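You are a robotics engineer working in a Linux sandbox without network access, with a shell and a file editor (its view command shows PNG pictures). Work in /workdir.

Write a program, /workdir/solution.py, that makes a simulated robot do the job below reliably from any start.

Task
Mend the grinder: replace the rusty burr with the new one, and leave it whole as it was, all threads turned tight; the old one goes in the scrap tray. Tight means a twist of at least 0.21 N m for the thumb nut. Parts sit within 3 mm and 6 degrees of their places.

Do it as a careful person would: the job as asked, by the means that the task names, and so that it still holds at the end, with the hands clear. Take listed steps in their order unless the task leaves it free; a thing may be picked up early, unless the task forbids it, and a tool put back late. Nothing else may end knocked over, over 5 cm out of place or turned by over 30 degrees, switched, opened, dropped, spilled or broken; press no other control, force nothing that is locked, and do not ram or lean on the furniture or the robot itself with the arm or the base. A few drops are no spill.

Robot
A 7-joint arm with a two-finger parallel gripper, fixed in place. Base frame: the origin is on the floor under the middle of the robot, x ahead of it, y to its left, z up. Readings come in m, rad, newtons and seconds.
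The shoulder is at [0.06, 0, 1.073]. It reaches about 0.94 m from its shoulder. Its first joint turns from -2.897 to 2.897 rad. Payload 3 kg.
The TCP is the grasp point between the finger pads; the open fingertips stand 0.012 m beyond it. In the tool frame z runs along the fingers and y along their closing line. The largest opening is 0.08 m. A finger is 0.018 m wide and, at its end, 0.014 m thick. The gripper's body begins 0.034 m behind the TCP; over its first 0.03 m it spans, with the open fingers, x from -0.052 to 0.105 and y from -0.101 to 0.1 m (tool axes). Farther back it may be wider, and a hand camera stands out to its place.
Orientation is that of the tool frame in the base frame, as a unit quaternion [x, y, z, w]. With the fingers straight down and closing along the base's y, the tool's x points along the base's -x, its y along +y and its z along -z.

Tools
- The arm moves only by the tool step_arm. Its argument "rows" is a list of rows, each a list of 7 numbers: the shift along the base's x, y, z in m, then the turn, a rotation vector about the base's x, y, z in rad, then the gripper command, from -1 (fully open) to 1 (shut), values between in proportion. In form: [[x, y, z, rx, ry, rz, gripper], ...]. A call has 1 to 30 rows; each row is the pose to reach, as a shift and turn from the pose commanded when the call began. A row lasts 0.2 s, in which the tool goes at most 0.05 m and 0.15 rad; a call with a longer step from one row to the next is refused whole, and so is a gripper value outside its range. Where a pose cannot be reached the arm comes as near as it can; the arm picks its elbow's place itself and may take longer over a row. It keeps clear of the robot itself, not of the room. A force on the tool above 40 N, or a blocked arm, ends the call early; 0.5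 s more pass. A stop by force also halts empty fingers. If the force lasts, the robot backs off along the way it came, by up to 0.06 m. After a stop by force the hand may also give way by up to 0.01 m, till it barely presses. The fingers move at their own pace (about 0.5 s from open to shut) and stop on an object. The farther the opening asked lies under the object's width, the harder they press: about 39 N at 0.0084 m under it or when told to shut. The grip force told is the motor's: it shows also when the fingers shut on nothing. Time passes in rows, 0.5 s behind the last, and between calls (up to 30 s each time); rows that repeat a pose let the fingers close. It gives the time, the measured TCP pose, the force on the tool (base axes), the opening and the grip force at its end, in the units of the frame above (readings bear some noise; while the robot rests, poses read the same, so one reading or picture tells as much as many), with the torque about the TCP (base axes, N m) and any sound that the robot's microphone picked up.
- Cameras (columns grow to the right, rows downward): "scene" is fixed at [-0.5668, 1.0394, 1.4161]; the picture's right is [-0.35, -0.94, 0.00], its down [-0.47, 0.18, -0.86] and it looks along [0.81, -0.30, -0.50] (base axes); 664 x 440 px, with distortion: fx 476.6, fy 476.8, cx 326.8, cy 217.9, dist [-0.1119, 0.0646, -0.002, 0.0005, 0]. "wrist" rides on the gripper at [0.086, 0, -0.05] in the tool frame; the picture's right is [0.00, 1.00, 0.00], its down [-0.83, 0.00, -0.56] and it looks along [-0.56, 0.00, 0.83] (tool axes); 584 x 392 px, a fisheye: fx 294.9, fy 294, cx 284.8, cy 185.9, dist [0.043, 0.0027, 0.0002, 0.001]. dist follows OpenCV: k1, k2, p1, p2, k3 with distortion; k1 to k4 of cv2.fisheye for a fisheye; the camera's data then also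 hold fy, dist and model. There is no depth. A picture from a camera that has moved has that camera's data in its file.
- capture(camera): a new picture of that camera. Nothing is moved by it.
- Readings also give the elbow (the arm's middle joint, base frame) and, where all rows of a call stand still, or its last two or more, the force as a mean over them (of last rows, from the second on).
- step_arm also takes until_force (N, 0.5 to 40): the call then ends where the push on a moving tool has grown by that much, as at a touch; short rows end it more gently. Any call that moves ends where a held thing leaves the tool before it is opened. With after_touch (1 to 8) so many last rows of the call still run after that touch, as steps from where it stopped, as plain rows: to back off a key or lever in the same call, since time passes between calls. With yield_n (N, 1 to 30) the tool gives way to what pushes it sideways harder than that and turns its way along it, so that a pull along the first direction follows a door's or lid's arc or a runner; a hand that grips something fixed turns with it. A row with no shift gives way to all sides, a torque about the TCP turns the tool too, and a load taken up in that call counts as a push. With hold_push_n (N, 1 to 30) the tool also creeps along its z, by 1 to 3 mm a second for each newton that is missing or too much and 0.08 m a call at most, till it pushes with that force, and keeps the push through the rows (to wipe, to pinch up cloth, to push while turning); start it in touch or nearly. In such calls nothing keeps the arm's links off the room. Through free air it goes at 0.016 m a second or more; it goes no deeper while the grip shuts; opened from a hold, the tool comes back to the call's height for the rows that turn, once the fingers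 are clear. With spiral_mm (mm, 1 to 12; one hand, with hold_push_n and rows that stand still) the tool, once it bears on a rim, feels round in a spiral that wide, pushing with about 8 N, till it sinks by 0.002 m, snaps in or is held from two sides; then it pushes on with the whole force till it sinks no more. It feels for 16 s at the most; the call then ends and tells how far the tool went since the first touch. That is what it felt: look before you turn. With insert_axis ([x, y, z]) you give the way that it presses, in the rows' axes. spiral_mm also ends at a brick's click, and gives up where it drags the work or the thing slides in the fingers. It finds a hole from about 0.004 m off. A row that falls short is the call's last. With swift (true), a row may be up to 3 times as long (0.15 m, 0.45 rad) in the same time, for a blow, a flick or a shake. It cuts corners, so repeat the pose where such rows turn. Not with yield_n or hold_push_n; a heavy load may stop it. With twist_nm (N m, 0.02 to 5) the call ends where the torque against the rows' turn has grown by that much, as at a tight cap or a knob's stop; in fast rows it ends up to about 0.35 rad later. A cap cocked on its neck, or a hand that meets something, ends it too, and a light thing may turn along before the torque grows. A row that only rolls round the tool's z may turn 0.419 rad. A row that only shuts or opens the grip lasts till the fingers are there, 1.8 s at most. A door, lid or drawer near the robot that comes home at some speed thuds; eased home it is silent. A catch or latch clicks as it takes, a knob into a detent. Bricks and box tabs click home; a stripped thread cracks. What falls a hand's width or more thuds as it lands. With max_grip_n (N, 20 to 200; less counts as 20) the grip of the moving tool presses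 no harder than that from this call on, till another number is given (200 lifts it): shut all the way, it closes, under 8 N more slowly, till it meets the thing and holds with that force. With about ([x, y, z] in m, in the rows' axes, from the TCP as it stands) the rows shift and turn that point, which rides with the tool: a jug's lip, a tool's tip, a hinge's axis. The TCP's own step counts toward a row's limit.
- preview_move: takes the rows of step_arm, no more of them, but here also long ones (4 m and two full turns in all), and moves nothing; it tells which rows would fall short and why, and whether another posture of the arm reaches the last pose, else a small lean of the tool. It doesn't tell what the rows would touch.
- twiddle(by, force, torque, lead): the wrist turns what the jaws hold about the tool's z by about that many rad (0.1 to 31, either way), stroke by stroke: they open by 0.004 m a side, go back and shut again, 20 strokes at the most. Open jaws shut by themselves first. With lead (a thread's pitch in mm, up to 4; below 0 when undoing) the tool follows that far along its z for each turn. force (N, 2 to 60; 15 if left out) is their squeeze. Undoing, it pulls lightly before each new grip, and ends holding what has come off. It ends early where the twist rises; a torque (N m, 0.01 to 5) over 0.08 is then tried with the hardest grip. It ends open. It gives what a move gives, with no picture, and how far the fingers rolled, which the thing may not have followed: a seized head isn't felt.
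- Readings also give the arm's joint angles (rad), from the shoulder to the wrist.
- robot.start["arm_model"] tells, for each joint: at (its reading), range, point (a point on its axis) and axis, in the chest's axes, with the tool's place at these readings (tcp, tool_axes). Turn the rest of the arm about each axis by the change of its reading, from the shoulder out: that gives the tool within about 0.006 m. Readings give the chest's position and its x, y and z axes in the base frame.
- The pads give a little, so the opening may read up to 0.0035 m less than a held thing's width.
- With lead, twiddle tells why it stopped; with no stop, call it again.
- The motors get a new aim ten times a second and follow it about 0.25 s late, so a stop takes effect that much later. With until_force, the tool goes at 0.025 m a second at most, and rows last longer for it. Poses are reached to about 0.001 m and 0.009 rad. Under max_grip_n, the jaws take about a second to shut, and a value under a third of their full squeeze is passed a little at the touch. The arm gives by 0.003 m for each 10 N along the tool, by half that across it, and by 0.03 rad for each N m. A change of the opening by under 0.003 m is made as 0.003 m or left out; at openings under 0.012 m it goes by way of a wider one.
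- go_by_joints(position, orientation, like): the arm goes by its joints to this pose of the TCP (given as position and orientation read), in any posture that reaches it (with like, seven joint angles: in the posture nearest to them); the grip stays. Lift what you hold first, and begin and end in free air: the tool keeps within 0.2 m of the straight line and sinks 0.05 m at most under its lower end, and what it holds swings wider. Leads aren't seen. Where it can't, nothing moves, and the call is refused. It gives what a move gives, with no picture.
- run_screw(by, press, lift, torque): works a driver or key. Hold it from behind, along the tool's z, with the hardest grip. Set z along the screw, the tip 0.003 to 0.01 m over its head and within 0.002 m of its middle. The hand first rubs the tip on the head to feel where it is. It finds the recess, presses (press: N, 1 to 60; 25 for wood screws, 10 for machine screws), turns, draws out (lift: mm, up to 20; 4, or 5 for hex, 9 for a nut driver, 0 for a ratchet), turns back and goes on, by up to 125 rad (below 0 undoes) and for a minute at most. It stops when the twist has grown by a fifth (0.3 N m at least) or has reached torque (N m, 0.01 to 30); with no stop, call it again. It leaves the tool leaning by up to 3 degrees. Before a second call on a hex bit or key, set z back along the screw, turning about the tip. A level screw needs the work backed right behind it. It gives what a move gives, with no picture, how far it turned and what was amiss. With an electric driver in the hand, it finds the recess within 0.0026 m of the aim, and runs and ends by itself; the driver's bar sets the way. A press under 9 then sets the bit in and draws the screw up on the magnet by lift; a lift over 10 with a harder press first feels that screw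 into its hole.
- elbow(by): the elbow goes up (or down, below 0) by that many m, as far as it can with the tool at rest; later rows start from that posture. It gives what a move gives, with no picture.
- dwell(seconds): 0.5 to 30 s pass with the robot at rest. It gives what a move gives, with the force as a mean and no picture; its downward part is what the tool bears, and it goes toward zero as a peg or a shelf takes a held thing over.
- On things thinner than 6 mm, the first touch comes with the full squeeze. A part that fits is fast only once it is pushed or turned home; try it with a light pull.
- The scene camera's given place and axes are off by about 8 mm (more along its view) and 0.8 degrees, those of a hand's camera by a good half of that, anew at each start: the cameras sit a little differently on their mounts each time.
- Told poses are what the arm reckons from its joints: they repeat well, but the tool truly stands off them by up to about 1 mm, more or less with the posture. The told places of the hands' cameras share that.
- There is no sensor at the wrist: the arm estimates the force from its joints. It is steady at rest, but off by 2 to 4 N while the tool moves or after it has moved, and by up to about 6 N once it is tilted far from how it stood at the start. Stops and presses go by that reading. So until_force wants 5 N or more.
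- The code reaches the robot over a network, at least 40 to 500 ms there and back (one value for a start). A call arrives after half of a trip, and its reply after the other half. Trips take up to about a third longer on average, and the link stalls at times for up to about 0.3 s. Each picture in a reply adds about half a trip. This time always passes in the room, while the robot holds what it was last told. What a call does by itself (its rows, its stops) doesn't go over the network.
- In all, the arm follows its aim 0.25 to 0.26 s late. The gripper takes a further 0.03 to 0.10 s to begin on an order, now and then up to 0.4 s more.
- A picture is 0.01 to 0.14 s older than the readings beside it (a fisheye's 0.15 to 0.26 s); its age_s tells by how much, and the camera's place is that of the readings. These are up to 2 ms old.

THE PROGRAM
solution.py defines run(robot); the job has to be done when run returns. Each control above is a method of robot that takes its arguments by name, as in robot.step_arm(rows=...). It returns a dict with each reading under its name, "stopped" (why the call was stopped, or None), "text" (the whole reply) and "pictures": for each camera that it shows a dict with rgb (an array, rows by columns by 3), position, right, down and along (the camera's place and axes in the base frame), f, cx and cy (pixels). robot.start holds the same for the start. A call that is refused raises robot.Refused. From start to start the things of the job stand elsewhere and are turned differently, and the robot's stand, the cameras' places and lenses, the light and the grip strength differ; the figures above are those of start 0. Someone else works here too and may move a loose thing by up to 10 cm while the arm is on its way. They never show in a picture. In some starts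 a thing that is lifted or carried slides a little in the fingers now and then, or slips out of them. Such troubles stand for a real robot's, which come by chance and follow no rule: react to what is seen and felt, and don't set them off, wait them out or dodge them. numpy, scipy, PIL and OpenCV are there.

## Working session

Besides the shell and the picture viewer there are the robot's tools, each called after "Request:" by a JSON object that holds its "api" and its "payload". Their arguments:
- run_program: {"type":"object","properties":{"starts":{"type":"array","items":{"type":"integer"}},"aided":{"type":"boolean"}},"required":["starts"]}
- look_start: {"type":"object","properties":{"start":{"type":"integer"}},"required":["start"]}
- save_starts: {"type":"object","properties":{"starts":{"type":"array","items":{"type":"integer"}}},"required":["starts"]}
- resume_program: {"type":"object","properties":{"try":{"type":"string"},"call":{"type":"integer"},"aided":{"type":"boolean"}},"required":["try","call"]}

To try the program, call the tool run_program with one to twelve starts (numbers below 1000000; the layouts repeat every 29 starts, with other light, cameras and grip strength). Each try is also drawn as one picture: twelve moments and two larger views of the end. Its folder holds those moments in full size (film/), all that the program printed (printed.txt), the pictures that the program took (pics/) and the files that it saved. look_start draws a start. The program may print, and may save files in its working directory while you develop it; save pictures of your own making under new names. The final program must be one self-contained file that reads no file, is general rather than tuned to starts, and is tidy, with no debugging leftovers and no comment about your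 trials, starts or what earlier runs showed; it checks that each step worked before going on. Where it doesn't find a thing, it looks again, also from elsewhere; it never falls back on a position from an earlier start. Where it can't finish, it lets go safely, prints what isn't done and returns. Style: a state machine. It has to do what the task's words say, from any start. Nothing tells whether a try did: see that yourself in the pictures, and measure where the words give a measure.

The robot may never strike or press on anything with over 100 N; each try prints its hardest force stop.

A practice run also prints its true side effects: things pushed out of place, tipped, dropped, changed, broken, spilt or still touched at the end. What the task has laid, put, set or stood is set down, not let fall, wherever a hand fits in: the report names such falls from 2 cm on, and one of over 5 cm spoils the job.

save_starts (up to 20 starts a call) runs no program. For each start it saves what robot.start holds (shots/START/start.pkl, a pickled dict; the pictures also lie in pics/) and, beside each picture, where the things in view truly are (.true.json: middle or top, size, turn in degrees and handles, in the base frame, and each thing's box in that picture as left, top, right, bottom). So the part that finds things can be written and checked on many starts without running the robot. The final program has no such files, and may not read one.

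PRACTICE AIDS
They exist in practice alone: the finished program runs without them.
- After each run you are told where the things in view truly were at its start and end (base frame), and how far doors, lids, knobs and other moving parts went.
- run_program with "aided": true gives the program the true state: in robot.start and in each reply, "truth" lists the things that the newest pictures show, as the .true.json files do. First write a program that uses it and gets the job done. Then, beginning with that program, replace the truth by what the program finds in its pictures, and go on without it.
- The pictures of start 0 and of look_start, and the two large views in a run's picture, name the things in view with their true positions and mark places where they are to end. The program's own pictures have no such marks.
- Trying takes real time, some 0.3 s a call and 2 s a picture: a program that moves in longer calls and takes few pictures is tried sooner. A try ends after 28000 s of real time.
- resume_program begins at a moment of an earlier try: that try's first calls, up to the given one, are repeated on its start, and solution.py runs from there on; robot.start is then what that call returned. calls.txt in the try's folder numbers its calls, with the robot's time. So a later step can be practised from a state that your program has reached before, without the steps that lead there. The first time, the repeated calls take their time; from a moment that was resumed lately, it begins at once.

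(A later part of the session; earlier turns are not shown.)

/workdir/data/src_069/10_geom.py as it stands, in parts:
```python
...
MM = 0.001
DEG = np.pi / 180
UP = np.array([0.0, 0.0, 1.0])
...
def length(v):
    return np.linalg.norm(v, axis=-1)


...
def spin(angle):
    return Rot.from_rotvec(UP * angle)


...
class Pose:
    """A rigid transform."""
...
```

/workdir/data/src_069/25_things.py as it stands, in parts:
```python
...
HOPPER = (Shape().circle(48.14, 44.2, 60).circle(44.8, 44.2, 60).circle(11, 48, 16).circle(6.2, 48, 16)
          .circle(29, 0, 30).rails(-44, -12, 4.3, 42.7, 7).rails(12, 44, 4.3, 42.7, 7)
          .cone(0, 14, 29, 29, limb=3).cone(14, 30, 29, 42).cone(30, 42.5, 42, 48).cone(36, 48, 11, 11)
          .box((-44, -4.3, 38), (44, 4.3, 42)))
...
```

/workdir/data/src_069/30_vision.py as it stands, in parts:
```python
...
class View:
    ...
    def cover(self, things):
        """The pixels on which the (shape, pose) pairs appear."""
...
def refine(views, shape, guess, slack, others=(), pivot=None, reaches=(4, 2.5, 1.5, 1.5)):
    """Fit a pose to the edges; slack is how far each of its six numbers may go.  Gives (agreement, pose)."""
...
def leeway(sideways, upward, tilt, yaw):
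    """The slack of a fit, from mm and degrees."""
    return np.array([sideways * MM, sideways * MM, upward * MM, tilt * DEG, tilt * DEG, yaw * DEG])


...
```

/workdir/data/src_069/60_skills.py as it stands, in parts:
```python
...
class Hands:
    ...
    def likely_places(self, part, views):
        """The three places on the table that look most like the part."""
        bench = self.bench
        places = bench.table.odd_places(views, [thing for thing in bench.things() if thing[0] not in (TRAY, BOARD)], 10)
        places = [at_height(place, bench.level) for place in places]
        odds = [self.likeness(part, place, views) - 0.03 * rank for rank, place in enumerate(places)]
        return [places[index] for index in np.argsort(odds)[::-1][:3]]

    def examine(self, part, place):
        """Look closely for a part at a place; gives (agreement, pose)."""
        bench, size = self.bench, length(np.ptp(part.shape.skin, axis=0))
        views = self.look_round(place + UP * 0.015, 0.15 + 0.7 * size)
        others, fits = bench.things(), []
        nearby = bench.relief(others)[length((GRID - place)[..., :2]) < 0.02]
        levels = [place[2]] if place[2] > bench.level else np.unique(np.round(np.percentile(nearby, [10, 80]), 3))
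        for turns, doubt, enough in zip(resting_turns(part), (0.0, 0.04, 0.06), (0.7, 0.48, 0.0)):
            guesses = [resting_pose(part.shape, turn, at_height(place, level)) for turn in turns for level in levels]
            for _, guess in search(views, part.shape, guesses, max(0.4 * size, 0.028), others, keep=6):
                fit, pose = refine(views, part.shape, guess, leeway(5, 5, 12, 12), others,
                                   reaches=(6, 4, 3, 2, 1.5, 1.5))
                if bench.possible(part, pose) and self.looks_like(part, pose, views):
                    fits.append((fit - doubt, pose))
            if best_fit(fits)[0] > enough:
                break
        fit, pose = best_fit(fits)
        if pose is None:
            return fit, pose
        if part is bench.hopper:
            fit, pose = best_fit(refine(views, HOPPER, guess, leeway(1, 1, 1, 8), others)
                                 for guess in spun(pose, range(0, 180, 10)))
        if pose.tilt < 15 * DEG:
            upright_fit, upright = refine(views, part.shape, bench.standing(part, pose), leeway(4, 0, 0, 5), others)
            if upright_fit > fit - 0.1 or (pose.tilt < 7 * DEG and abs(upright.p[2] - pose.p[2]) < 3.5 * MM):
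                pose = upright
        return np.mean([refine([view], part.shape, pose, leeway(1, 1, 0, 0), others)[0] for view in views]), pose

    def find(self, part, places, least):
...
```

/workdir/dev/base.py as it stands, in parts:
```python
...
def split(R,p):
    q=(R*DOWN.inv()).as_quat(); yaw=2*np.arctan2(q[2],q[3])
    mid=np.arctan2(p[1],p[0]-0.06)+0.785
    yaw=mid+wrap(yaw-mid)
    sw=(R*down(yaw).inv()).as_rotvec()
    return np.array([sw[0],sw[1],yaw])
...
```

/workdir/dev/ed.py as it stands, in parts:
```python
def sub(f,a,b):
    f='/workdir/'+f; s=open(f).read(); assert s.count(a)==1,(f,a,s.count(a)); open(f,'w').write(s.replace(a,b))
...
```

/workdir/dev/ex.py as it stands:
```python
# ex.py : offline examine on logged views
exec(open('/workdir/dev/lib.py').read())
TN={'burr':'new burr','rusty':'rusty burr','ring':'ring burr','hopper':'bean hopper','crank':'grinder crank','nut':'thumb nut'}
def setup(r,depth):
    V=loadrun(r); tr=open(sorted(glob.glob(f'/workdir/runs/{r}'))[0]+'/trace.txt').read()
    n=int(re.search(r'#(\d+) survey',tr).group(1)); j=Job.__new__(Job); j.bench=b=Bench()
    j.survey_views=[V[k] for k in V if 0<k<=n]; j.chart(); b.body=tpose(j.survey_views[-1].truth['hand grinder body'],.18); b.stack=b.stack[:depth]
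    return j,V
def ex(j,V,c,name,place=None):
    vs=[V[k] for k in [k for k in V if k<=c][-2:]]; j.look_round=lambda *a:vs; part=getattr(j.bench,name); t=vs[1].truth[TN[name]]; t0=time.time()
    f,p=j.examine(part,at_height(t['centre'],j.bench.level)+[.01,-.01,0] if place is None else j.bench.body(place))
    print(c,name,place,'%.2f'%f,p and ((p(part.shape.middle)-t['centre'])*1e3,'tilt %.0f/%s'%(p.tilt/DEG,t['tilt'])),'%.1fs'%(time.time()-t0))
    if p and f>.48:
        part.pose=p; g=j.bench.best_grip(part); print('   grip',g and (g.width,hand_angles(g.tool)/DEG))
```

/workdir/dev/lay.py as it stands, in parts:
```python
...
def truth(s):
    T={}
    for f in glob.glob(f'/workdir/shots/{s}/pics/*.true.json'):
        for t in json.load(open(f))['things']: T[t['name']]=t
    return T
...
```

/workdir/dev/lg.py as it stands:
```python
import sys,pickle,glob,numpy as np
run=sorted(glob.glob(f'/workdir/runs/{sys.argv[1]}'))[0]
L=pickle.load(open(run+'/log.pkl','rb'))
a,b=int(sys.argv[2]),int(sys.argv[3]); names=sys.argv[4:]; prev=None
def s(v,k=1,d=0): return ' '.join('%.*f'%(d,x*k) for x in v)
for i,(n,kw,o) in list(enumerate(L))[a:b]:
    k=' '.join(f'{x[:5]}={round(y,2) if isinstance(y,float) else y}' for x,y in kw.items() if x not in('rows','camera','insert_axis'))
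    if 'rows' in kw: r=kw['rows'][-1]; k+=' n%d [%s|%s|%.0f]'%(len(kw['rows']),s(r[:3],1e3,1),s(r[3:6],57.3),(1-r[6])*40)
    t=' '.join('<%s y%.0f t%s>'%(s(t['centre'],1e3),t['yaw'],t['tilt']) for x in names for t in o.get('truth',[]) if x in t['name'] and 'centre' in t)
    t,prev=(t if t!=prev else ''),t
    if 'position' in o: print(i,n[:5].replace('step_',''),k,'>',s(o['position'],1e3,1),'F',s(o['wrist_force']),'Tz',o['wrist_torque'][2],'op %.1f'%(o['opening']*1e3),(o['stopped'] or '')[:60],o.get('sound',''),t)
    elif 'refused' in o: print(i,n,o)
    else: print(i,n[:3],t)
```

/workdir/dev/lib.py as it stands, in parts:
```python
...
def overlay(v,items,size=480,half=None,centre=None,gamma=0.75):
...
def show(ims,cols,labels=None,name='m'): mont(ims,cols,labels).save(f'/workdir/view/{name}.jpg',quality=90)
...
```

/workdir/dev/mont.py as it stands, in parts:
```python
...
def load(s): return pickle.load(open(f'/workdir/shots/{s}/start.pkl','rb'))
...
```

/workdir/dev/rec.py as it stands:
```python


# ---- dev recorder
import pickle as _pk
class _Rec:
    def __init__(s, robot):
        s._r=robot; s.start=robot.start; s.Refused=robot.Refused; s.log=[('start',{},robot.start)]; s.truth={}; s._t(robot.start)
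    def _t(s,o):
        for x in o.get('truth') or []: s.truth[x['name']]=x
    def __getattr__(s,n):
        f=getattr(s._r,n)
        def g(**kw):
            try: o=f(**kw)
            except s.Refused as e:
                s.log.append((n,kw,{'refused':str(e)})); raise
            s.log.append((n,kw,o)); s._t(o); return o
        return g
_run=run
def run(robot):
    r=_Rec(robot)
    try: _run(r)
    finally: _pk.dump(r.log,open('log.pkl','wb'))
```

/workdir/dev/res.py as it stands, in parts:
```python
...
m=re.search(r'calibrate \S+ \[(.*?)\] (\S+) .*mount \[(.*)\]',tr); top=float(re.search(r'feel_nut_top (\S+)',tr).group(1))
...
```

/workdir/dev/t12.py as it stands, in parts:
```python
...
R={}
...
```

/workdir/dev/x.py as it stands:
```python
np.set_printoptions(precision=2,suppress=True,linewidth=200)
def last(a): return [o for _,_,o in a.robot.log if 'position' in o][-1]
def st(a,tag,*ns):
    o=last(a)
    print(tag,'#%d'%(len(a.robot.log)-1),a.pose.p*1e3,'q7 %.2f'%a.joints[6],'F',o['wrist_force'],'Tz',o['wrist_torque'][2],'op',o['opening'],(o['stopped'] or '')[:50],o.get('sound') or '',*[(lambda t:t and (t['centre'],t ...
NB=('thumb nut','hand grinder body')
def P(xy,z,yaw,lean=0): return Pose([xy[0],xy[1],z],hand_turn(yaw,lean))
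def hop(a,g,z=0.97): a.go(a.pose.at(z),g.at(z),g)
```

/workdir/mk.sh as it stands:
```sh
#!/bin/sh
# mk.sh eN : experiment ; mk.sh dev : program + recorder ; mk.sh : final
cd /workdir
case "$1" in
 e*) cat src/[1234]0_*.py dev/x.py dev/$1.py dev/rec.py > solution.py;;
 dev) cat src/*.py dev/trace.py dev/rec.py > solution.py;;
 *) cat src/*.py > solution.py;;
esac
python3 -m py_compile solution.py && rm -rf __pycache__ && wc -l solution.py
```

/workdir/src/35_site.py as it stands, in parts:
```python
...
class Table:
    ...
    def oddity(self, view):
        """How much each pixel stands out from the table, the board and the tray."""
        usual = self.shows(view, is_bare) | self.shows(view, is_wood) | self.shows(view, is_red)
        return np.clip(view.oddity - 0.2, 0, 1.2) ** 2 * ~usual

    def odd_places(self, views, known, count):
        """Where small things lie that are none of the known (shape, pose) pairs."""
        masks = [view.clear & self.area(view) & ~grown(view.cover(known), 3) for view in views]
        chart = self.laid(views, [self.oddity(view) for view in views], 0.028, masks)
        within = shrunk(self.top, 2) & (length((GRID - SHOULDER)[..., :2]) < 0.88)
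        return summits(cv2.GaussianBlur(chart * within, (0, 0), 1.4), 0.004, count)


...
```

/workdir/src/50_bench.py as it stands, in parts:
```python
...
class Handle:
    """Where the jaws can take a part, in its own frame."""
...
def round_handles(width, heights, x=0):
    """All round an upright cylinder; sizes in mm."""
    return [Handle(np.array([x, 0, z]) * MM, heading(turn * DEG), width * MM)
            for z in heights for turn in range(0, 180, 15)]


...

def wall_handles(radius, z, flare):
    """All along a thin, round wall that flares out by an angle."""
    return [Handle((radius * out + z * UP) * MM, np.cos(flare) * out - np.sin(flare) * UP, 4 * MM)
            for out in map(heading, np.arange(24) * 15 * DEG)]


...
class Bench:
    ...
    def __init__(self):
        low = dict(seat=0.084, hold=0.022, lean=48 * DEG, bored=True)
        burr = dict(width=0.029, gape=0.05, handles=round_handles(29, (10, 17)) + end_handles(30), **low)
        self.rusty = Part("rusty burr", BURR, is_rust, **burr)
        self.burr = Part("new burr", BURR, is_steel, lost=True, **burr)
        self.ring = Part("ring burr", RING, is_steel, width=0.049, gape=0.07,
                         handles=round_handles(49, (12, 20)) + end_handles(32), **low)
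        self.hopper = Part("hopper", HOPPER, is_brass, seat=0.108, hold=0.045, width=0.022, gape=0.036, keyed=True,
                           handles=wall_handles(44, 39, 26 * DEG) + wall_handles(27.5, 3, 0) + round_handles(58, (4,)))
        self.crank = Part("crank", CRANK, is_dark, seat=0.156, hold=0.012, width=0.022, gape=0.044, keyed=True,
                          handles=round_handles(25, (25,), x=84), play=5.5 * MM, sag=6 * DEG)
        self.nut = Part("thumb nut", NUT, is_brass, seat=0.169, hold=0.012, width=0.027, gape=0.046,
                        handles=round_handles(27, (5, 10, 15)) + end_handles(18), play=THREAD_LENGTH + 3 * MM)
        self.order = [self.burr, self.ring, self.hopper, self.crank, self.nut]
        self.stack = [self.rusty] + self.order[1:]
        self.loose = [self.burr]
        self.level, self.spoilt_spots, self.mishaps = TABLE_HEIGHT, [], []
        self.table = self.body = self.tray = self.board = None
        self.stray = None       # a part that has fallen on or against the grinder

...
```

```bash
cd /workdir && cat > /tmp/e.py <<'E'
import sys; sys.path.insert(0,'/workdir/dev')
from ed import sub
f='src/60_skills.py'
sub(f,'''        return np.mean([refine([view], part.shape, pose, leeway(1, 1, 0, 0), others)[0] for view in views]), pose
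''','''        fit = np.mean([refine([view], part.shape, pose, leeway(1, 1, 0, 0), others)[0] for view in views])
        return (fit if any(bench.table.stands_out(view, part.shape, pose) for view in views) else fit - 0.12), pose
''')
sub('src/35_site.py','''    def odd_places(''','''    def stands_out(self, view, shape, pose):
        inside = view.cover([(shape, pose)]) & ~view.cover(view.hand)
        return np.count_nonzero(self.oddity(view)[inside]) > 0.15 * inside.sum()

    def odd_places(''')
E
python3 /tmp/e.py; rm -rf dev/__pycache__; awk 'length>120' src/*
cat > dev/t16.py <<'E'
# first survey: is the new burr the likeliest place?
exec(open('/workdir/dev/ex.py').read())
for d in sorted(glob.glob('/workdir/runs/0[3-9]*/trace.txt'))[int(sys.argv[1])::2]:
    tr=open(d).read(); r=d.split('/')[-2]
    if 'mount' not in tr or ' survey ' not in tr: continue
    try: j,V=setup(r,5); t=np.array(j.survey_views[-1].truth['new burr']['centre'])
    except Exception as e: continue
    print(r,*['%.0f'%(length((p-t)[:2])*1e3) for p in j.likely_places(j.bench.burr,j.survey_views)],flush=True)
E
(timeout 550 python3 dev/t16.py 0 > /tmp/a0 & timeout 550 python3 dev/t16.py 1 > /tmp/a1; wait); cat /tmp/a0 /tmp/a1 > /tmp/a; wc -l /tmp/a; sort -k2 -n /tmp/a | tail -6
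```

```text
71 /tmp/a
034_start66 7 672 494
068_start124 7 659 610
069_start124 7 665 612
031_start10 8 301 140
030_start26 28 6 365
031_start26 28 6 365
```

```bash
cd /workdir && ./mk.sh dev; cat dev/slips.py | head -20
```

```text
2099 solution.py
import pickle,glob,numpy as np,sys,re
N={'new burr':'new burr','rusty burr':'rusty burr','ring burr':'ring burr','hopper':'bean hopper','crank':'grinder crank','thumb nut':'thumb nut'}
for d in sorted(glob.glob('/workdir/runs/'+(sys.argv[1] if len(sys.argv)>1 else '')+'*/trace.txt')):
    d=d[:-10]; ms=re.findall(r'#(\d+) (\w+) TROUBLE the (.*) has slipped',open(d+'/trace.txt').read())
    if not ms: continue
    L=pickle.load(open(d+'/log.pkl','rb'))
    for c,st,n in ms:
        c=int(c); T={}
        for _,_,o in L[:c+4]:
            for x in o.get('truth') or []: T[x['name']]=x
        if not T: continue
        b=np.array(T['hand grinder body']['centre'])-[0,0,.09]; t=T[N[n]]; p=[o for _,_,o in L[:c] if 'position' in o][-1]
        print(d[14:],st,n,'from',np.round((p['position']-b)*1e3),'at',np.round((L[c][2]['position']-b)*1e3),'dt %.1f'%(L[c][2]['t']-p['t']),'lands',np.round((t['centre']-b)*1e3),t['tilt'])
```

Request:
{"api": "run_program", "payload": {"starts": [146,147,148,149,150,151,152,153,154,155,156,157], "aided": true}}

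```text
start 146: the program ran to its end; ended at 930 s after 492 calls; force stops 0; side effects: none; picture: runs/070_start146/film.png
truly, at the start (base frame, m): hand grinder body middle [0.311, 0.595, 0.81], turned -77.0 degrees; new burr middle [0.412, 0.451, 0.743], turned -91.0 degrees; ring burr middle [0.311, 0.595, 0.82], turned -77.0 degrees; bean hopper middle [0.311, 0.595, 0.852], turned -77.0 degrees; grinder crank middle [0.32, 0.553, 0.895], turned -77.0 degrees; thumb nut middle [0.311, 0.595, 0.898], turned -77.0 degrees; mill scrap top [0.139, 0.73, 0.724], turned -47.0 degrees
truly, at the end (base frame, m): hand grinder body middle [0.311, 0.595, 0.81], turned -77.0 degrees; new burr middle [0.312, 0.595, 0.819], turned 53.0 degrees; ring burr middle [0.312, 0.595, 0.82], turned -61.0 degrees; bean hopper middle [0.311, 0.595, 0.852], turned -77.0 degrees; grinder crank middle [0.321, 0.553, 0.895], turned -77.0 degrees; thumb nut middle [0.311, 0.595, 0.898], turned -7.0 degrees; rusty burr middle [0.141, 0.721, 0.739], turned -1.0 degrees; mill scrap top [0.139, 0.73, 0.724], turned -47.0 degrees
the thumb nut is tight at 0.34 N m
the grinder is mended, and the rusty burr is in the scrap tray

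start 147: the program ran to its end; ended at 836 s after 446 calls; force stops 0; side effects: none; picture: runs/070_start147/film.png
truly, at the start (base frame, m): hand grinder body middle [0.372, 0.536, 0.81], turned -34.0 degrees; new burr middle [0.486, 0.611, 0.735], turned 92.0 degrees; ring burr middle [0.372, 0.536, 0.82], turned -34.0 degrees; bean hopper middle [0.372, 0.536, 0.852], turned -34.0 degrees; grinder crank middle [0.408, 0.512, 0.895], turned -34.0 degrees; thumb nut middle [0.372, 0.536, 0.898], turned -34.0 degrees; mill scrap top [0.352, 0.751, 0.724], turned -31.0 degrees
truly, at the end (base frame, m): hand grinder body middle [0.372, 0.535, 0.81], turned -34.0 degrees; new burr middle [0.372, 0.536, 0.819], turned -123.0 degrees; ring burr middle [0.372, 0.535, 0.82], turned -35.0 degrees; bean hopper middle [0.372, 0.536, 0.852], turned -34.0 degrees; grinder crank middle [0.407, 0.511, 0.895], turned -36.0 degrees; thumb nut middle [0.372, 0.535, 0.898], turned 37.0 degrees; rusty burr middle [0.349, 0.751, 0.739], turned 50.0 degrees; mill scrap top [0.352, 0.751, 0.724], turned -31.0 degrees
the thumb nut is tight at 0.45 N m
the grinder is mended, and the rusty burr is in the scrap tray

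start 148: the program ran to its end; ended at 1044 s after 518 calls; force stops 0; side effects: none; picture: runs/070_start148/film.png
truly, at the start (base frame, m): hand grinder body middle [0.387, 0.537, 0.81], turned -80.0 degrees; new burr middle [0.276, 0.44, 0.735], turned 42.0 degrees; ring burr middle [0.387, 0.537, 0.82], turned -80.0 degrees; bean hopper middle [0.387, 0.537, 0.852], turned -80.0 degrees; grinder crank middle [0.395, 0.494, 0.895], turned -80.0 degrees; thumb nut middle [0.387, 0.537, 0.898], turned -80.0 degrees; rusty burr middle [0.387, 0.537, 0.819], turned -80.0 degrees; mill scrap top [0.24, 0.652, 0.724], turned -74.0 degrees
truly, at the end (base frame, m): hand grinder body middle [0.387, 0.537, 0.81], turned -80.0 degrees; new burr middle [0.387, 0.537, 0.819], turned -5.0 degrees; ring burr middle [0.387, 0.537, 0.82], turned -80.0 degrees; bean hopper middle [0.386, 0.537, 0.852], turned -81.0 degrees; grinder crank middle [0.394, 0.495, 0.895], turned -80.0 degrees; thumb nut middle [0.387, 0.537, 0.898], turned -23.0 degrees; rusty burr middle [0.236, 0.653, 0.739], turned -19.0 degrees; mill scrap top [0.24, 0.652, 0.724], turned -74.0 degrees; scrap tray middle [0.24, 0.652, 0.734], turned -74.0 degrees
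the thumb nut is tight at 0.41 N m
the thumb nut is tight at 0.38 N m
the grinder is mended, and the rusty burr is in the scrap tray

start 149: the program ran to its end; ended at 1000 s after 492 calls; force stops 0; side effects: none; picture: runs/070_start149/film.png
truly, at the start (base frame, m): hand grinder body middle [0.457, 0.558, 0.81], turned -87.0 degrees; new burr middle [0.58, 0.381, 0.735], turned 49.0 degrees; ring burr middle [0.457, 0.558, 0.82], turned -87.0 degrees; bean hopper middle [0.457, 0.558, 0.852], turned -87.0 degrees; grinder crank middle [0.459, 0.515, 0.895], turned -87.0 degrees; thumb nut middle [0.457, 0.558, 0.898], turned -87.0 degrees; mill scrap top [0.373, 0.728, 0.724], turned -55.0 degrees
truly, at the end (base frame, m): hand grinder body middle [0.458, 0.558, 0.81], turned -88.0 degrees; ring burr middle [0.458, 0.558, 0.82], turned -115.0 degrees; bean hopper middle [0.457, 0.558, 0.852], turned -89.0 degrees; grinder crank middle [0.459, 0.515, 0.895], turned -88.0 degrees; thumb nut middle [0.458, 0.558, 0.898], turned -47.0 degrees; rusty burr middle [0.367, 0.726, 0.739], turned -12.0 degrees; mill scrap top [0.373, 0.728, 0.724], turned -55.0 degrees
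the thumb nut is tight at 0.39 N m
the thumb nut is tight at 0.51 N m
the grinder is mended, and the rusty burr is in the scrap tray

start 150: the program ran to its end; ended at 890 s after 430 calls; force stops 0; side effects: none; picture: runs/070_start150/film.png
truly, at the start (base frame, m): hand grinder body middle [0.325, 0.46, 0.81], turned -132.0 degrees; new burr middle [0.668, 0.336, 0.743], turned -74.0 degrees; ring burr middle [0.325, 0.46, 0.82], turned -132.0 degrees; bean hopper middle [0.325, 0.46, 0.852], turned -132.0 degrees; grinder crank middle [0.296, 0.428, 0.895], turned -132.0 degrees; thumb nut middle [0.325, 0.46, 0.898], turned -132.0 degrees; rusty burr middle [0.325, 0.46, 0.819], turned -132.0 degrees; mill scrap top [0.28, 0.711, 0.724], turned -22.0 degrees
truly, at the end (base frame, m): hand grinder body middle [0.324, 0.461, 0.81], turned -132.0 degrees; new burr middle [0.325, 0.461, 0.819], turned -124.0 degrees; ring burr middle [0.325, 0.462, 0.82], turned -105.0 degrees; bean hopper middle [0.325, 0.461, 0.852], turned -133.0 degrees; grinder crank middle [0.295, 0.43, 0.895], turned -134.0 degrees; thumb nut middle [0.324, 0.461, 0.898], turned 130.0 degrees; rusty burr middle [0.278, 0.71, 0.739], turned -13.0 degrees; mill scrap top [0.28, 0.711, 0.724], turned -22.0 degrees
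take_off: the rusty burr has slipped out of the fingers
the thumb nut is tight at 0.49 N m
the grinder is mended, and the rusty burr is in the scrap tray

start 151: the program ran to its end; ended at 800 s after 405 calls; force stops 0; side effects: none; picture: runs/070_start151/film.png
truly, at the start (base frame, m): hand grinder body middle [0.555, 0.511, 0.81], turned -28.0 degrees; new burr middle [0.643, 0.324, 0.743], turned 46.0 degrees; ring burr middle [0.555, 0.511, 0.82], turned -28.0 degrees; bean hopper middle [0.555, 0.511, 0.852], turned -28.0 degrees; grinder crank middle [0.593, 0.491, 0.895], turned -28.0 degrees; thumb nut middle [0.555, 0.511, 0.898], turned -28.0 degrees; rusty burr middle [0.555, 0.511, 0.819], turned -28.0 degrees; mill scrap top [0.361, 0.714, 0.724], turned -54.0 degrees
truly, at the end (base frame, m): hand grinder body middle [0.555, 0.511, 0.81], turned -28.0 degrees; ring burr middle [0.555, 0.511, 0.82], turned -14.0 degrees; bean hopper middle [0.556, 0.511, 0.852], turned -28.0 degrees; grinder crank middle [0.592, 0.489, 0.895], turned -30.0 degrees; thumb nut middle [0.555, 0.511, 0.898], turned -135.0 degrees; rusty burr middle [0.359, 0.713, 0.739], turned 37.0 degrees; mill scrap top [0.361, 0.714, 0.724], turned -54.0 degrees
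the thumb nut is tight at 0.47 N m
the grinder is mended, and the rusty burr is in the scrap tray

start 152: the program ran to its end; ended at 1775 s after 779 calls; force stops 0; side effects: none; picture: runs/070_start152/film.png
truly, at the start (base frame, m): hand grinder body middle [0.372, 0.6, 0.81], turned -82.0 degrees; new burr middle [0.4, 0.417, 0.743], turned 127.0 degrees; ring burr middle [0.372, 0.6, 0.82], turned -82.0 degrees; bean hopper middle [0.372, 0.6, 0.852], turned -82.0 degrees; grinder crank middle [0.378, 0.557, 0.895], turned -82.0 degrees; thumb nut middle [0.372, 0.6, 0.898], turned -82.0 degrees; rusty burr middle [0.372, 0.6, 0.819], turned -82.0 degrees; mill scrap top [0.209, 0.727, 0.724], turned -65.0 degrees
truly, at the end (base frame, m): hand grinder body middle [0.371, 0.602, 0.81], turned -83.0 degrees; new burr middle [0.371, 0.601, 0.819], turned -96.0 degrees; ring burr middle [0.371, 0.602, 0.82], turned -67.0 degrees; bean hopper middle [0.365, 0.812, 0.744], turned 37.0 degrees; grinder crank middle [0.557, 0.44, 0.747], turned -69.0 degrees; thumb nut middle [0.24, 0.56, 0.729], turned -82.0 degrees; rusty burr middle [0.206, 0.728, 0.739], turned -37.0 degrees; mill scrap top [0.209, 0.728, 0.724], turned -65.0 degrees
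set_aside: the hopper has slipped out of the fingers
pick_up: the jaws did not close on the hopper
pick_up: the jaws did not close on the hopper
pick_up: the jaws did not close on the hopper
pick_up: the fingers met something on their way to the hopper
pick_up: the jaws did not close on the hopper
pick_up: the jaws did not close on the hopper
pick_up: the jaws did not close on the hopper
pick_up: the fingers met something on their way to the hopper
pick_up: the jaws did not close on the hopper
pick_up: the jaws did not close on the hopper
pick_up: the jaws did not close on the hopper
pick_up: the fingers met something on their way to the hopper
pick_up: the jaws did not close on the hopper
pick_up: the jaws did not close on the hopper
pick_up: the jaws did not close on the hopper
pick_up: the fingers met something on their way to the hopper
pick_up: the jaws did not close on the hopper
pick_up: the fingers met something on their way to the hopper
pick_up: the fingers met something on their way to the hopper
pick_up: the jaws did not close on the hopper
pick_up: the jaws did not close on the hopper
pick_up: the jaws did not close on the hopper
pick_up: the jaws did not close on the hopper
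pick_up: the jaws did not close on the hopper
pick_up: the jaws did not close on the hopper
pick_up: the fingers met something on their way to the hopper
pick_up: the arm has touched something
pick_up: the arm has touched something
pick_up: the jaws did not close on the hopper
pick_up: the fingers met something on their way to the hopper
not done: fit the hopper, fit the crank, fit the thumb nut, tighten the thumb nut

start 153: the program ran to its end; ended at 1038 s after 528 calls; force stops 0; side effects: none; picture: runs/070_start153/film.png
truly, at the start (base frame, m): hand grinder body middle [0.65, 0.529, 0.81], turned -90.0 degrees; new burr middle [0.808, 0.145, 0.743], turned 178.0 degrees; ring burr middle [0.65, 0.529, 0.82], turned -90.0 degrees; bean hopper middle [0.65, 0.529, 0.852], turned -90.0 degrees; grinder crank middle [0.649, 0.486, 0.895], turned -90.0 degrees; thumb nut middle [0.65, 0.529, 0.898], turned -90.0 degrees; rusty burr middle [0.65, 0.529, 0.819], turned -90.0 degrees; mill scrap top [0.433, 0.44, 0.724], turned -31.0 degrees; scrap tray middle [0.433, 0.44, 0.734], turned -31.0 degrees
truly, at the end (base frame, m): hand grinder body middle [0.65, 0.529, 0.81], turned -92.0 degrees; new burr middle [0.649, 0.529, 0.819], turned 69.0 degrees; ring burr middle [0.649, 0.53, 0.82], turned -93.0 degrees; bean hopper middle [0.65, 0.53, 0.852], turned -93.0 degrees; grinder crank middle [0.649, 0.486, 0.895], turned -92.0 degrees; thumb nut middle [0.65, 0.529, 0.898], turned 155.0 degrees; rusty burr middle [0.433, 0.442, 0.739], turned 175.0 degrees; mill scrap top [0.433, 0.44, 0.724], turned -31.0 degrees; scrap tray middle [0.433, 0.44, 0.734], turned -31.0 degrees
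the thumb nut is tight at 0.43 N m
the thumb nut is tight at 0.56 N m
the thumb nut is tight at 0.35 N m
the grinder is mended, and the rusty burr is in the scrap tray

start 154: the program ran to its end; ended at 860 s after 422 calls; force stops 0; side effects: none; picture: runs/070_start154/film.png
truly, at the start (base frame, m): hand grinder body middle [0.708, 0.042, 0.81], turned -46.0 degrees; new burr middle [0.54, -0.221, 0.739], turned 95.0 degrees; ring burr middle [0.708, 0.042, 0.82], turned -46.0 degrees; bean hopper middle [0.708, 0.042, 0.852], turned -46.0 degrees; grinder crank middle [0.738, 0.011, 0.895], turned -46.0 degrees; thumb nut middle [0.708, 0.042, 0.898], turned -46.0 degrees; mill scrap top [0.638, 0.248, 0.724], turned -87.0 degrees
truly, at the end (base frame, m): hand grinder body middle [0.708, 0.041, 0.81], turned -46.0 degrees; ring burr middle [0.709, 0.041, 0.82], turned -32.0 degrees; bean hopper middle [0.708, 0.042, 0.852], turned -47.0 degrees; grinder crank middle [0.737, 0.01, 0.895], turned -47.0 degrees; thumb nut middle [0.708, 0.041, 0.898], turned 11.0 degrees; rusty burr middle [0.641, 0.249, 0.739], turned -109.0 degrees; mill scrap top [0.638, 0.248, 0.724], turned -87.0 degrees; scrap tray middle [0.638, 0.248, 0.734], turned -87.0 degrees
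the thumb nut is tight at 0.41 N m
the grinder is mended, and the rusty burr is in the scrap tray

start 155: the program ran to its end; ended at 844 s after 439 calls; force stops 0; side effects: none; picture: runs/070_start155/film.png
truly, at the start (base frame, m): hand grinder body middle [0.387, 0.454, 0.81], turned -8.0 degrees; new burr middle [0.537, 0.333, 0.739], turned 70.0 degrees; ring burr middle [0.387, 0.454, 0.82], turned -8.0 degrees; bean hopper middle [0.387, 0.454, 0.852], turned -8.0 degrees; grinder crank middle [0.429, 0.448, 0.895], turned -8.0 degrees; thumb nut middle [0.387, 0.454, 0.898], turned -8.0 degrees; rusty burr middle [0.387, 0.454, 0.819], turned -8.0 degrees; mill scrap top [0.363, 0.675, 0.724], turned -83.0 degrees
truly, at the end (base frame, m): hand grinder body middle [0.387, 0.454, 0.81], turned -9.0 degrees; new burr middle [0.387, 0.454, 0.819], turned 92.0 degrees; ring burr middle [0.387, 0.453, 0.82], turned -9.0 degrees; bean hopper middle [0.387, 0.454, 0.852], turned -9.0 degrees; grinder crank middle [0.429, 0.446, 0.895], turned -10.0 degrees; thumb nut middle [0.387, 0.454, 0.898], turned 65.0 degrees; rusty burr middle [0.359, 0.675, 0.739], turned 115.0 degrees; mill scrap top [0.363, 0.675, 0.724], turned -83.0 degrees
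pick_up: the hopper is not where it was
the thumb nut is tight at 0.38 N m
the grinder is mended, and the rusty burr is in the scrap tray

start 156: the program ran to its end; ended at 903 s after 467 calls; force stops 0; side effects: none; picture: runs/070_start156/film.png
truly, at the start (base frame, m): hand grinder body middle [0.4, 0.627, 0.81], turned -57.0 degrees; new burr middle [0.559, 0.622, 0.735], turned -162.0 degrees; ring burr middle [0.4, 0.627, 0.82], turned -57.0 degrees; bean hopper middle [0.4, 0.627, 0.852], turned -57.0 degrees; grinder crank middle [0.424, 0.591, 0.895], turned -57.0 degrees; thumb nut middle [0.4, 0.627, 0.898], turned -57.0 degrees; mill scrap top [0.254, 0.811, 0.724], turned -68.0 degrees
truly, at the end (base frame, m): hand grinder body middle [0.4, 0.626, 0.81], turned -57.0 degrees; ring burr middle [0.4, 0.626, 0.82], turned -56.0 degrees; bean hopper middle [0.4, 0.627, 0.852], turned -56.0 degrees; grinder crank middle [0.423, 0.59, 0.895], turned -58.0 degrees; thumb nut middle [0.4, 0.626, 0.898], turned 11.0 degrees; rusty burr middle [0.247, 0.807, 0.739], turned -5.0 degrees; mill scrap top [0.254, 0.811, 0.724], turned -68.0 degrees
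the thumb nut is tight at 0.42 N m
the grinder is mended, and the rusty burr is in the scrap tray

start 157: the program ran to its end; ended at 926 s after 464 calls; force stops 0; side effects: none; picture: runs/070_start157/film.png
truly, at the start (base frame, m): hand grinder body middle [0.519, 0.641, 0.81], turned -4.0 degrees; new burr middle [0.611, 0.387, 0.743], turned -101.0 degrees; ring burr middle [0.519, 0.641, 0.82], turned -4.0 degrees; bean hopper middle [0.519, 0.641, 0.852], turned -4.0 degrees; grinder crank middle [0.561, 0.638, 0.895], turned -4.0 degrees; thumb nut middle [0.519, 0.641, 0.898], turned -4.0 degrees; rusty burr middle [0.519, 0.641, 0.819], turned -4.0 degrees; mill scrap top [0.312, 0.746, 0.724], turned -55.0 degrees
truly, at the end (base frame, m): hand grinder body middle [0.519, 0.642, 0.81], turned -5.0 degrees; new burr middle [0.518, 0.642, 0.819], turned -32.0 degrees; ring burr middle [0.519, 0.643, 0.82], turned -5.0 degrees; bean hopper middle [0.519, 0.642, 0.852], turned -5.0 degrees; grinder crank middle [0.561, 0.639, 0.895], turned -5.0 degrees; thumb nut middle [0.519, 0.642, 0.898], turned 58.0 degrees; rusty burr middle [0.307, 0.746, 0.739], turned 18.0 degrees; mill scrap top [0.312, 0.746, 0.724], turned -55.0 degrees
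the thumb nut is tight at 0.55 N m
the grinder is mended, and the rusty burr is in the scrap tray
```

```bash
cd /workdir; sed -n '/set_aside TROUBLE/,$p' runs/070_start152/trace.txt | grep -i "hopper" | cut -c1-150 | head -24; python3 - <<'E'
import re
tr=open('/workdir/runs/070_start152/trace.txt').read()
print(re.findall(r'#(\d+) examine hopper (\S+) .*?tilt (\S+) .* tilt (\d+)',tr))
E
```

```text
#174 set_aside TROUBLE the hopper has slipped out of the fingers 0.62
#183 inspect_seat hopper False 0.16 amiss False [372.  598.1 865.9] tilt 0.7 | err [   6.  -235.9  121.9] tilt 180 dyaw -136.5
#190 examine hopper 0.00 none
#205 examine hopper 0.73 [365. 833. 743.] tilt 179.4 | err [-1. -1. -1.] tilt 180 dyaw -45.0
#287 best_grip hopper w 4 angles [ 16.4 -34.3 204.8]
#291 follow_part hopper True 0.63 [365.2 833.9 742.8] tilt 179.2 | err [-0.8 -0.1 -1.2] tilt 180 dyaw -41.0
#296 pick_up TROUBLE the jaws did not close on the hopper 0.63
#304 examine hopper 0.72 [366.2 831.3 739.6] tilt 179.5 | err [-0.8  0.3 -4.4] tilt 180 dyaw -25.0
#304 best_grip hopper w 4 angles [ 18.8 -33.  210.1]
#308 follow_part hopper True 0.57 [365.8 831.1 739.6] tilt 179.4 | err [-1.2  0.1 -4.4] tilt 180 dyaw -29.0
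#312 pick_up TROUBLE the jaws did not close on the hopper 0.57
#320 examine hopper 0.72 [367.1 829.1 742.1] tilt 179.5 | err [-0.9 -0.9 -1.9] tilt 180 dyaw 54.0
#320 best_grip hopper w 4 angles [ 18.  -48.8 199.8]
#324 follow_part hopper True 0.63 [367.7 829.2 741.9] tilt 178.7 | err [-0.3 -0.8 -2.1] tilt 180 dyaw 54.0
#328 pick_up TROUBLE the jaws did not close on the hopper 0.63
#336 examine hopper 0.71 [369.7 826.3 742.8] tilt 179.3 | err [-0.3 -0.7 -1.2] tilt 180 dyaw -45.0
#336 best_grip hopper w 4 angles [ 31.4 -21.4 234.8]
#340 follow_part hopper True 0.69 [370.  826.7 743. ] tilt 179.6 | err [ 0.  -0.3 -1. ] tilt 180 dyaw -45.0
#343 pick_up TROUBLE the fingers met something on their way to the hopper 0.69
#351 examine hopper 0.71 [369.6 827.4 740. ] tilt 179.3 | err [-0.4  0.4 -4. ] tilt 180 dyaw -15.0
#351 best_grip hopper w 4 angles [ 15.7 -34.6 205.2]
#355 follow_part hopper True 0.56 [369.7 827.3 739.9] tilt 179.1 | err [-0.3  0.3 -4.1] tilt 180 dyaw -15.0
#360 pick_up TROUBLE the jaws did not close on the hopper 0.56
#368 examine hopper 0.73 [370.9 826.1 742.1] tilt 179.5 | err [-1.1  0.1 -1.9] tilt 180 dyaw 105.0
[('205', '0.73', '179.4', '180'), ('304', '0.72', '179.5', '180'), ('320', '0.72', '179.5', '180'), ('336', '0.71', '179.3', '180'), ('351', '0.71', '179.3', '180'), ('368', '0.73', '179.5', '180'), ('384', '0.67', '178.8', '179'), ('401', '0.72', '179.5', '179'), ('415', '0.72', '179.7', '180'), ('432', '0.39', '166.8', '180'), ('447', '0.72', '179.7', '180'), ('464', '0.42', '164.9', '180'), ('479', '0.72', '179.8', '180'), ('496', '0.72', '179.3', '178'), ('511', '0.70', '179.4', '178'), ('528', '0.71', '178.5', '180'), ('544', '0.72', '179.5', '179'), ('562', '0.74', '179.5', '180'), ('576', '0.70', '179.5', '180'), ('593', '0.70', '179.4', '180'),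 ('608', '0.71', '179.1', '180'), ('622', '0.74', '179.5', '180'), ('638', '0.74', '179.5', '180'), ('655', '0.72', '179.4', '180'), ('671', '0.73', '179.2', '180'), ('688', '0.71', '179.5', '180'), ('705', '0.71', '179.4', '180'), ('722', '0.70', '179.4', '180'), ('737', '0.72', '179.3', '180'), ('770', '0.71', '179.5', '180')]
```

```bash
cd /workdir && python3 dev/lg.py 070_start152 171 177 hopper | cut -c1-190;  python3 dev/lg.py 070_start152 289 297 hopper | cut -c1-170; python3 dev/lg.py 070_start152 309 313 hopper | cut -c1-170; python3 dev/lg.py 070_start152 325 329 hopper | cut -c1-170; grep best_grip runs/070_start152/trace.txt | cut -d' ' -f4- | tr -s ' \n' ' '; cat > dev/t17.py <<'E'
exec(open('/workdir/dev/ex.py').read())
j,V=setup('070_start152',0)
ims=[]
for k in (202,205,291):
    t=V[k].truth['bean hopper']; p=Pose(t['centre'],spin(t['yaw']*DEG)*Rot.from_rotvec([np.pi,0,0]))*Pose(-HOPPER.middle)
    ims.append(overlay(V[k],[(HOPPER,p)],size=420))
show(ims,3)
E
python3 dev/t17.py; sed -n '/^def hand_shape/,/^$/p' src/20_shapes.py
```

```text
171  until=11 n8 [0.0 0.0 84.6|0 0 0|11] > 371.0 600.5 960.0 F -0 0 -3 Tz 0.22 op 21.6   <371 601 936 y-82 t0>
172 cap 
173 cap 
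174   n16 [-31.1 139.4 -127.5|1 -0 37|11] > 352.7 683.0 932.7 F -1 -0 -0 Tz 0.18 op 10.8 stopped in row 6: the held thing left the tool; the commande  <371 830 747 y55 t177>
175   n2 [0.0 0.0 0.0|0 0 0|36] > 352.8 682.6 933.1 F -1 -1 -1 Tz 0.25 op 35.6   <366 834 744 y55 t180>
176  until=11 n4 [0.0 0.0 31.2|0 0 0|36] > 352.9 682.6 963.9 F -1 -0 -0 Tz 0.1 op 35.6   
289   n17 [1.8 216.2 36.3|-17 -39 93|22] > 375.2 806.5 950.7 F 0 1 -1 Tz 0.07 op 22.4   <366 834 744 y55 t180>
290   n12 [-0.1 0.1 -129.6|0 0 -0|22] > 375.1 806.0 821.2 F 2 1 -1 Tz 0.26 op 22.4   
291 cap 
292   n3 [1.9 2.4 -20.0|-0 0 4|22] > 377.0 809.0 801.1 F 0 1 -0 Tz 0.26 op 22.4   
293   n2 [0.0 -0.4 0.1|0 0 0|22] > 377.0 808.9 801.0 F 0 1 -0 Tz 0.24 op 22.4   
294  until=7 n13 [-0.2 0.3 -35.2|0 0 0|22] > 376.4 808.8 766.2 F 0 2 0 Tz 0.11 op 22.4   
295   n2 [0.0 0.0 0.0|0 0 0|0] > 377.3 808.6 767.1 F 2 0 0 Tz 0.11 op 11.6   <368 830 744 y55 t178>
296   n2 [0.0 0.0 0.0|0 0 0|22] > 376.3 808.8 766.0 F 0 2 -1 Tz 0.09 op 22.8   <367 831 744 y55 t180>
309   n3 [-1.9 -0.5 -20.0|-0 -0 -4|22] > 376.0 806.4 798.2 F 1 1 -0 Tz 0.26 op 22.4   <367 831 744 y55 t180>
310  until=7 n13 [0.1 -0.3 -35.1|0 0 0|22] > 375.8 805.8 764.0 F 0 2 -0 Tz 0.13 op 22.4   <367 831 744 y55 t178>
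311   n2 [0.0 0.0 0.0|0 0 0|0] > 375.9 806.1 765.0 F 0 0 3 Tz 0.07 op 12.4   <368 829 745 y56 t176>
312   n2 [0.0 0.0 0.0|0 0 0|22] > 375.7 805.9 763.4 F 1 2 -1 Tz 0.06 op 22.4   <368 830 744 y56 t180>
325   n3 [0.6 1.5 -20.0|-1 0 0|22] > 375.1 802.8 799.2 F 1 2 0 Tz 0.23 op 22.4   
326  until=7 n12 [0.1 -0.3 -34.2|0 0 0|22] > 374.7 802.8 765.6 F 1 3 0 Tz -0.05 op 22.4   <368 829 744 y56 t179>
327   n2 [0.0 0.0 0.0|0 0 0|0] > 374.6 803.7 767.3 F 1 4 3 Tz -0.09 op 11.2   <370 827 744 y55 t179>
328   n2 [0.0 0.0 0.0|0 0 0|22] > 375.4 803.4 765.5 F 1 3 -1 Tz -0.07 op 22.4   <370 827 744 y55 t180>
burr w 29 angles [-0.1 48. 0.1] burr w 49 angles [-42. -24. 120.3] w 4 angles [ 16.4 -34.3 204.8] w 4 angles [ 18.8 -33. 210.1] w 4 angles [ 18. -48.8 199.8] w 4 angles [ 31.4 -21.4 234.8] w 4 angles [ 15.7 -34.6 205.2] w 4 angles [ 16.4 -34.3 204.8] w 4 angles [ 15.4 -34.7 205.3] w 4 angles [ 13.8 -50.1 194.7] w 4 angles [ 13. -35.7 200. ] w 4 angles [ 16.3 -34.3 204.9] w 4 angles [25.9 2.3 94.9] w 4 angles [25.7 -4. 79.9] w 4 angles [ 29.4 -24.1 229.8] w 4 angles [ 18.2 -33.4 210.4] w 4 angles [ 31.4 -21.5 234.8] w 4 angles [ 13.3 -35.6 199.9] w 4 angles [ 18.8 -33. 210.1] w 4 angles [26. 0.2 89.9] w 4 angles [26. 0.5 89.9] w 4 angles [ 13.7 -50.2 194.8] w 4 angles [ 31.2 -21.6 234.9] w 4 angles [ 13.5 -22.2 29.9] w 4 angles [ 11.7 -23.3 24.8] w 4 angles [ 11.4 -23.4 24.9] w 4 angles [ 23.8 -10.6 64.9] w 58 angles [ 17.1 -19.6 39.9] w 4 angles [ 51.3 -8.7 259.8] w 4 angles [ 51.3 -8.7 259.8] w 4 angles [ 23.8 -10.5 64.9] w 4 angles [ 7. -25. 14.9] def hand_shape(opening):
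    """The gripper with its camera, in the tool frame."""
    half = opening / 2 / MM
    shape = (Shape().box((-22, -102, -60), (22, 102, -35)).box((-30, -102, -105), (30, 102, -60))
             .box((-53, -16, -95), (-22, 16, -55)).box((88, -14, -85), (112, 14, -50))
             .cone(-260, -105, 55, 46))
    for side in (-1, 1):
        for inner, outer, z0, z1, width in ((0, 15, -10, 12, 10), (5, 21, -20, -10, 10), (10, 27, -35, -20, 11)):
            y = sorted([side * (half + inner), side * (half + outer)])
            shape.box((-width, y[0], z0), (width, y[1], z1))
    return shape
```

View /workdir/view/m.jpg

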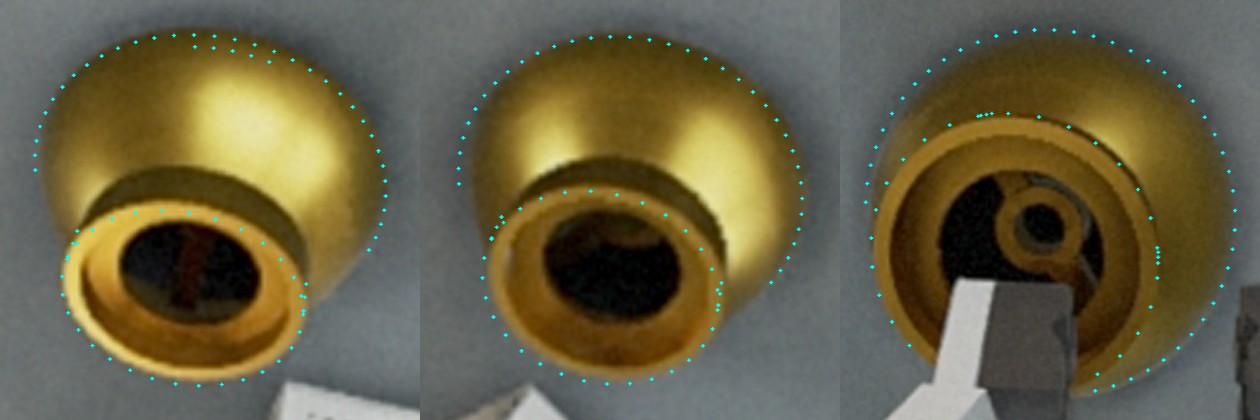

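```bash
cd /workdir && python3 - <<'E'
import pickle,re,numpy as np
from scipy.spatial.transform import Rotation as R
L=pickle.load(open('runs/070_start152/log.pkl','rb'))
tr=open('/workdir/runs/070_start152/trace.txt').read()
for c in re.findall(r'#(\d+) pick_up TROUBLE the jaws',tr):
    o=L[int(c)-1][2]; m=R.from_quat(o['orientation']).as_matrix(); print('(%s z%.0f tilt%.0f op%.1f)'%(c,o['position'][2]*1e3,np.degrees(np.arccos(-m[2,2]))*np.sign(m[2,0]),o['opening']*1e3),end=' ')
E
cat > /tmp/e.py <<'E'
import sys; sys.path.insert(0,'/workdir/dev')
from ed import sub
f='src/50_bench.py'
sub(f,'''def wall_handles(radius, z, flare):
    """All along a thin, round wall that flares out by an angle."""
    return [Handle((radius * out + z * UP) * MM, np.cos(flare) * out - np.sin(flare) * UP, 4 * MM)''','''def wall_handles(radius, z, thickness, flare=0.0):
    """All along a round wall that flares out by an angle."""
    return [Handle((radius * out + z * UP) * MM, np.cos(flare) * out - np.sin(flare) * UP, thickness * MM)''')
sub(f,'wall_handles(44, 39, 26 * DEG) + wall_handles(27.5, 3, 0) + round_handles(58, (4,)))','''wall_handles(44, 39, 4, 26 * DEG) + wall_handles(23, 3, 12)
                           + round_handles(58, (4,)))''')
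E
python3 /tmp/e.py; python3 dev/res.py 070_start152 287 hopper
```

```text
(296 z767 tilt38 op11.6) (312 z765 tilt38 op12.4) (328 z767 tilt51 op11.2) (360 z765 tilt38 op12.4) (376 z766 tilt37 op12.0) (393 z765 tilt38 op12.4) (424 z766 tilt38 op12.0) (456 z767 tilt37 op12.0) (488 z766 tilt-26 op12.4) (520 z770 tilt37 op11.2) (536 z766 tilt38 op13.6) (554 z769 tilt37 op10.0) (585 z765 tilt38 op13.2) (630 z766 tilt51 op11.6) (647 z765 tilt37 op12.8) (663 z768 tilt-26 op11.6) (680 z770 tilt-27 op10.0) (697 z769 tilt-26 op11.2) (714 z768 tilt-26 op11.6) (762 z769 tilt-26 op11.6) 2100 solution.py
{'rusty burr': ([0.206, 0.728, 0.724], -0.6457718232379019, False), 'hopper': ([0.366, 0.834, 0.72], 0.9599310885968813, True), 'crank': ([0.5415901781695521, 0.4801439583393797, 0.728], -1.2042771838760873, False), 'thumb nut': ([0.24, 0.56, 0.72], -1.4311699866353502, False)}
```

Request:
{"api": "resume_program", "payload": {"try": "070_start152", "call": 287, "aided": true}}

```text
start 152: the program ran to its end; ended at 1186 s after 319 calls; force stops 0; side effects: none; picture: runs/071_start152/film.png
truly, at the start (base frame, m): hand grinder body middle [0.372, 0.6, 0.81], turned -82.0 degrees; new burr middle [0.4, 0.417, 0.743], turned 127.0 degrees; ring burr middle [0.372, 0.6, 0.82], turned -82.0 degrees; bean hopper middle [0.372, 0.6, 0.852], turned -82.0 degrees; grinder crank middle [0.378, 0.557, 0.895], turned -82.0 degrees; thumb nut middle [0.372, 0.6, 0.898], turned -82.0 degrees; rusty burr middle [0.372, 0.6, 0.819], turned -82.0 degrees; mill scrap top [0.209, 0.727, 0.724], turned -65.0 degrees
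truly, at the end (base frame, m): hand grinder body middle [0.372, 0.6, 0.81], turned -82.0 degrees; ring burr middle [0.371, 0.6, 0.82], turned -67.0 degrees; bean hopper middle [0.372, 0.6, 0.852], turned -82.0 degrees; grinder crank middle [0.377, 0.558, 0.895], turned -83.0 degrees; thumb nut middle [0.372, 0.6, 0.898], turned -8.0 degrees; rusty burr middle [0.206, 0.728, 0.739], turned -37.0 degrees; mill scrap top [0.209, 0.728, 0.724], turned -65.0 degrees
the thumb nut is tight at 0.46 N m
the grinder is mended, and the rusty burr is in the scrap tray
```

```bash
cd /workdir && grep -i "hopper" runs/071_start152/trace.txt | cut -c1-140 | head -24; python3 dev/slips.py | awk '{print $1,$2,$3,$4,$NF}' | sed 's/ from//' | awk '{k=$3" "$NF; c[k]++} END{for(k in c) print k,c[k]}' | sort | tr '\n' ';'
```

```text
#26 examine hopper 0.00 none
#41 examine hopper 0.70 [364.9 833.  742.4] tilt 179.5 | err [-1.1 -1.  -1.6] tilt 180 dyaw -45.0
#41 best_grip hopper w 12 angles [ 22.3 -47.  204.8]
#45 follow_part hopper True 0.62 [365.1 833.4 742.3] tilt 179.1 | err [-0.9 -0.6 -1.7] tilt 180 dyaw -41.0
#49 follow_hold hopper 0.42 off [-11.7  18.5 -46.4] lean -127.6  178.5 | err [-0.4 -1.9 -4.5] tilt 179 dyaw -41.9
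#49 parking hopper cost 3.4
#66 examine hopper 0.52 [105.5 628.2 755.2] tilt 67.9 | err [-0.5 -0.8 -0.8] tilt 67 dyaw 112.2
#81 examine hopper 0.61 [106.9 627.2 759.1] tilt 67.2 | err [ 0.9 -1.8  3.1] tilt 67 dyaw 111.8
#81 best_grip hopper w 4 angles [-16.1 -18.2 174.5]
#85 follow_part hopper True 0.58 [106.2 628.1 756.8] tilt 67.1 | err [ 0.2 -0.9  0.8] tilt 67 dyaw 110.2
#90 follow_hold hopper 0.41 off [ 17.6  37.5 -15.3] lean -37.7  68.3 | err [ 1.2 -0.6 -0.4] tilt 66 dyaw 114.2
#90 parking hopper cost 0.9
#103 examine hopper 0.82 [ 79.1 620.  743.3] tilt 0.0 | err [-0.9 -1.  -0.7] tilt 0 dyaw -179.8
#103 best_grip hopper w 22 angles [  0.    0.  152.2]
#107 follow_part hopper True 0.86 [ 79.5 620.1 743.7] tilt 0.4 | err [-0.5 -0.9 -0.3] tilt 0 dyaw -179.8
#114 follow_hold hopper 0.67 off [-0.3 -0.4 -1.8] lean -1.3  1.8 | err [-0.1 -0.1 -0.8] tilt 1 dyaw -179.7
#124 inspect_seat hopper True 0.81 amiss False [370.9 599.3 851.5] tilt 0.4 | err [-0.1 -0.7 -0.5] tilt 0 dyaw -0.4
crank 0 1;hopper 0 3;hopper 180 1;hopper 67 1;new 107 1;ring 0 2;ring 180 1;rusty 0 4;thumb 0 1;
```

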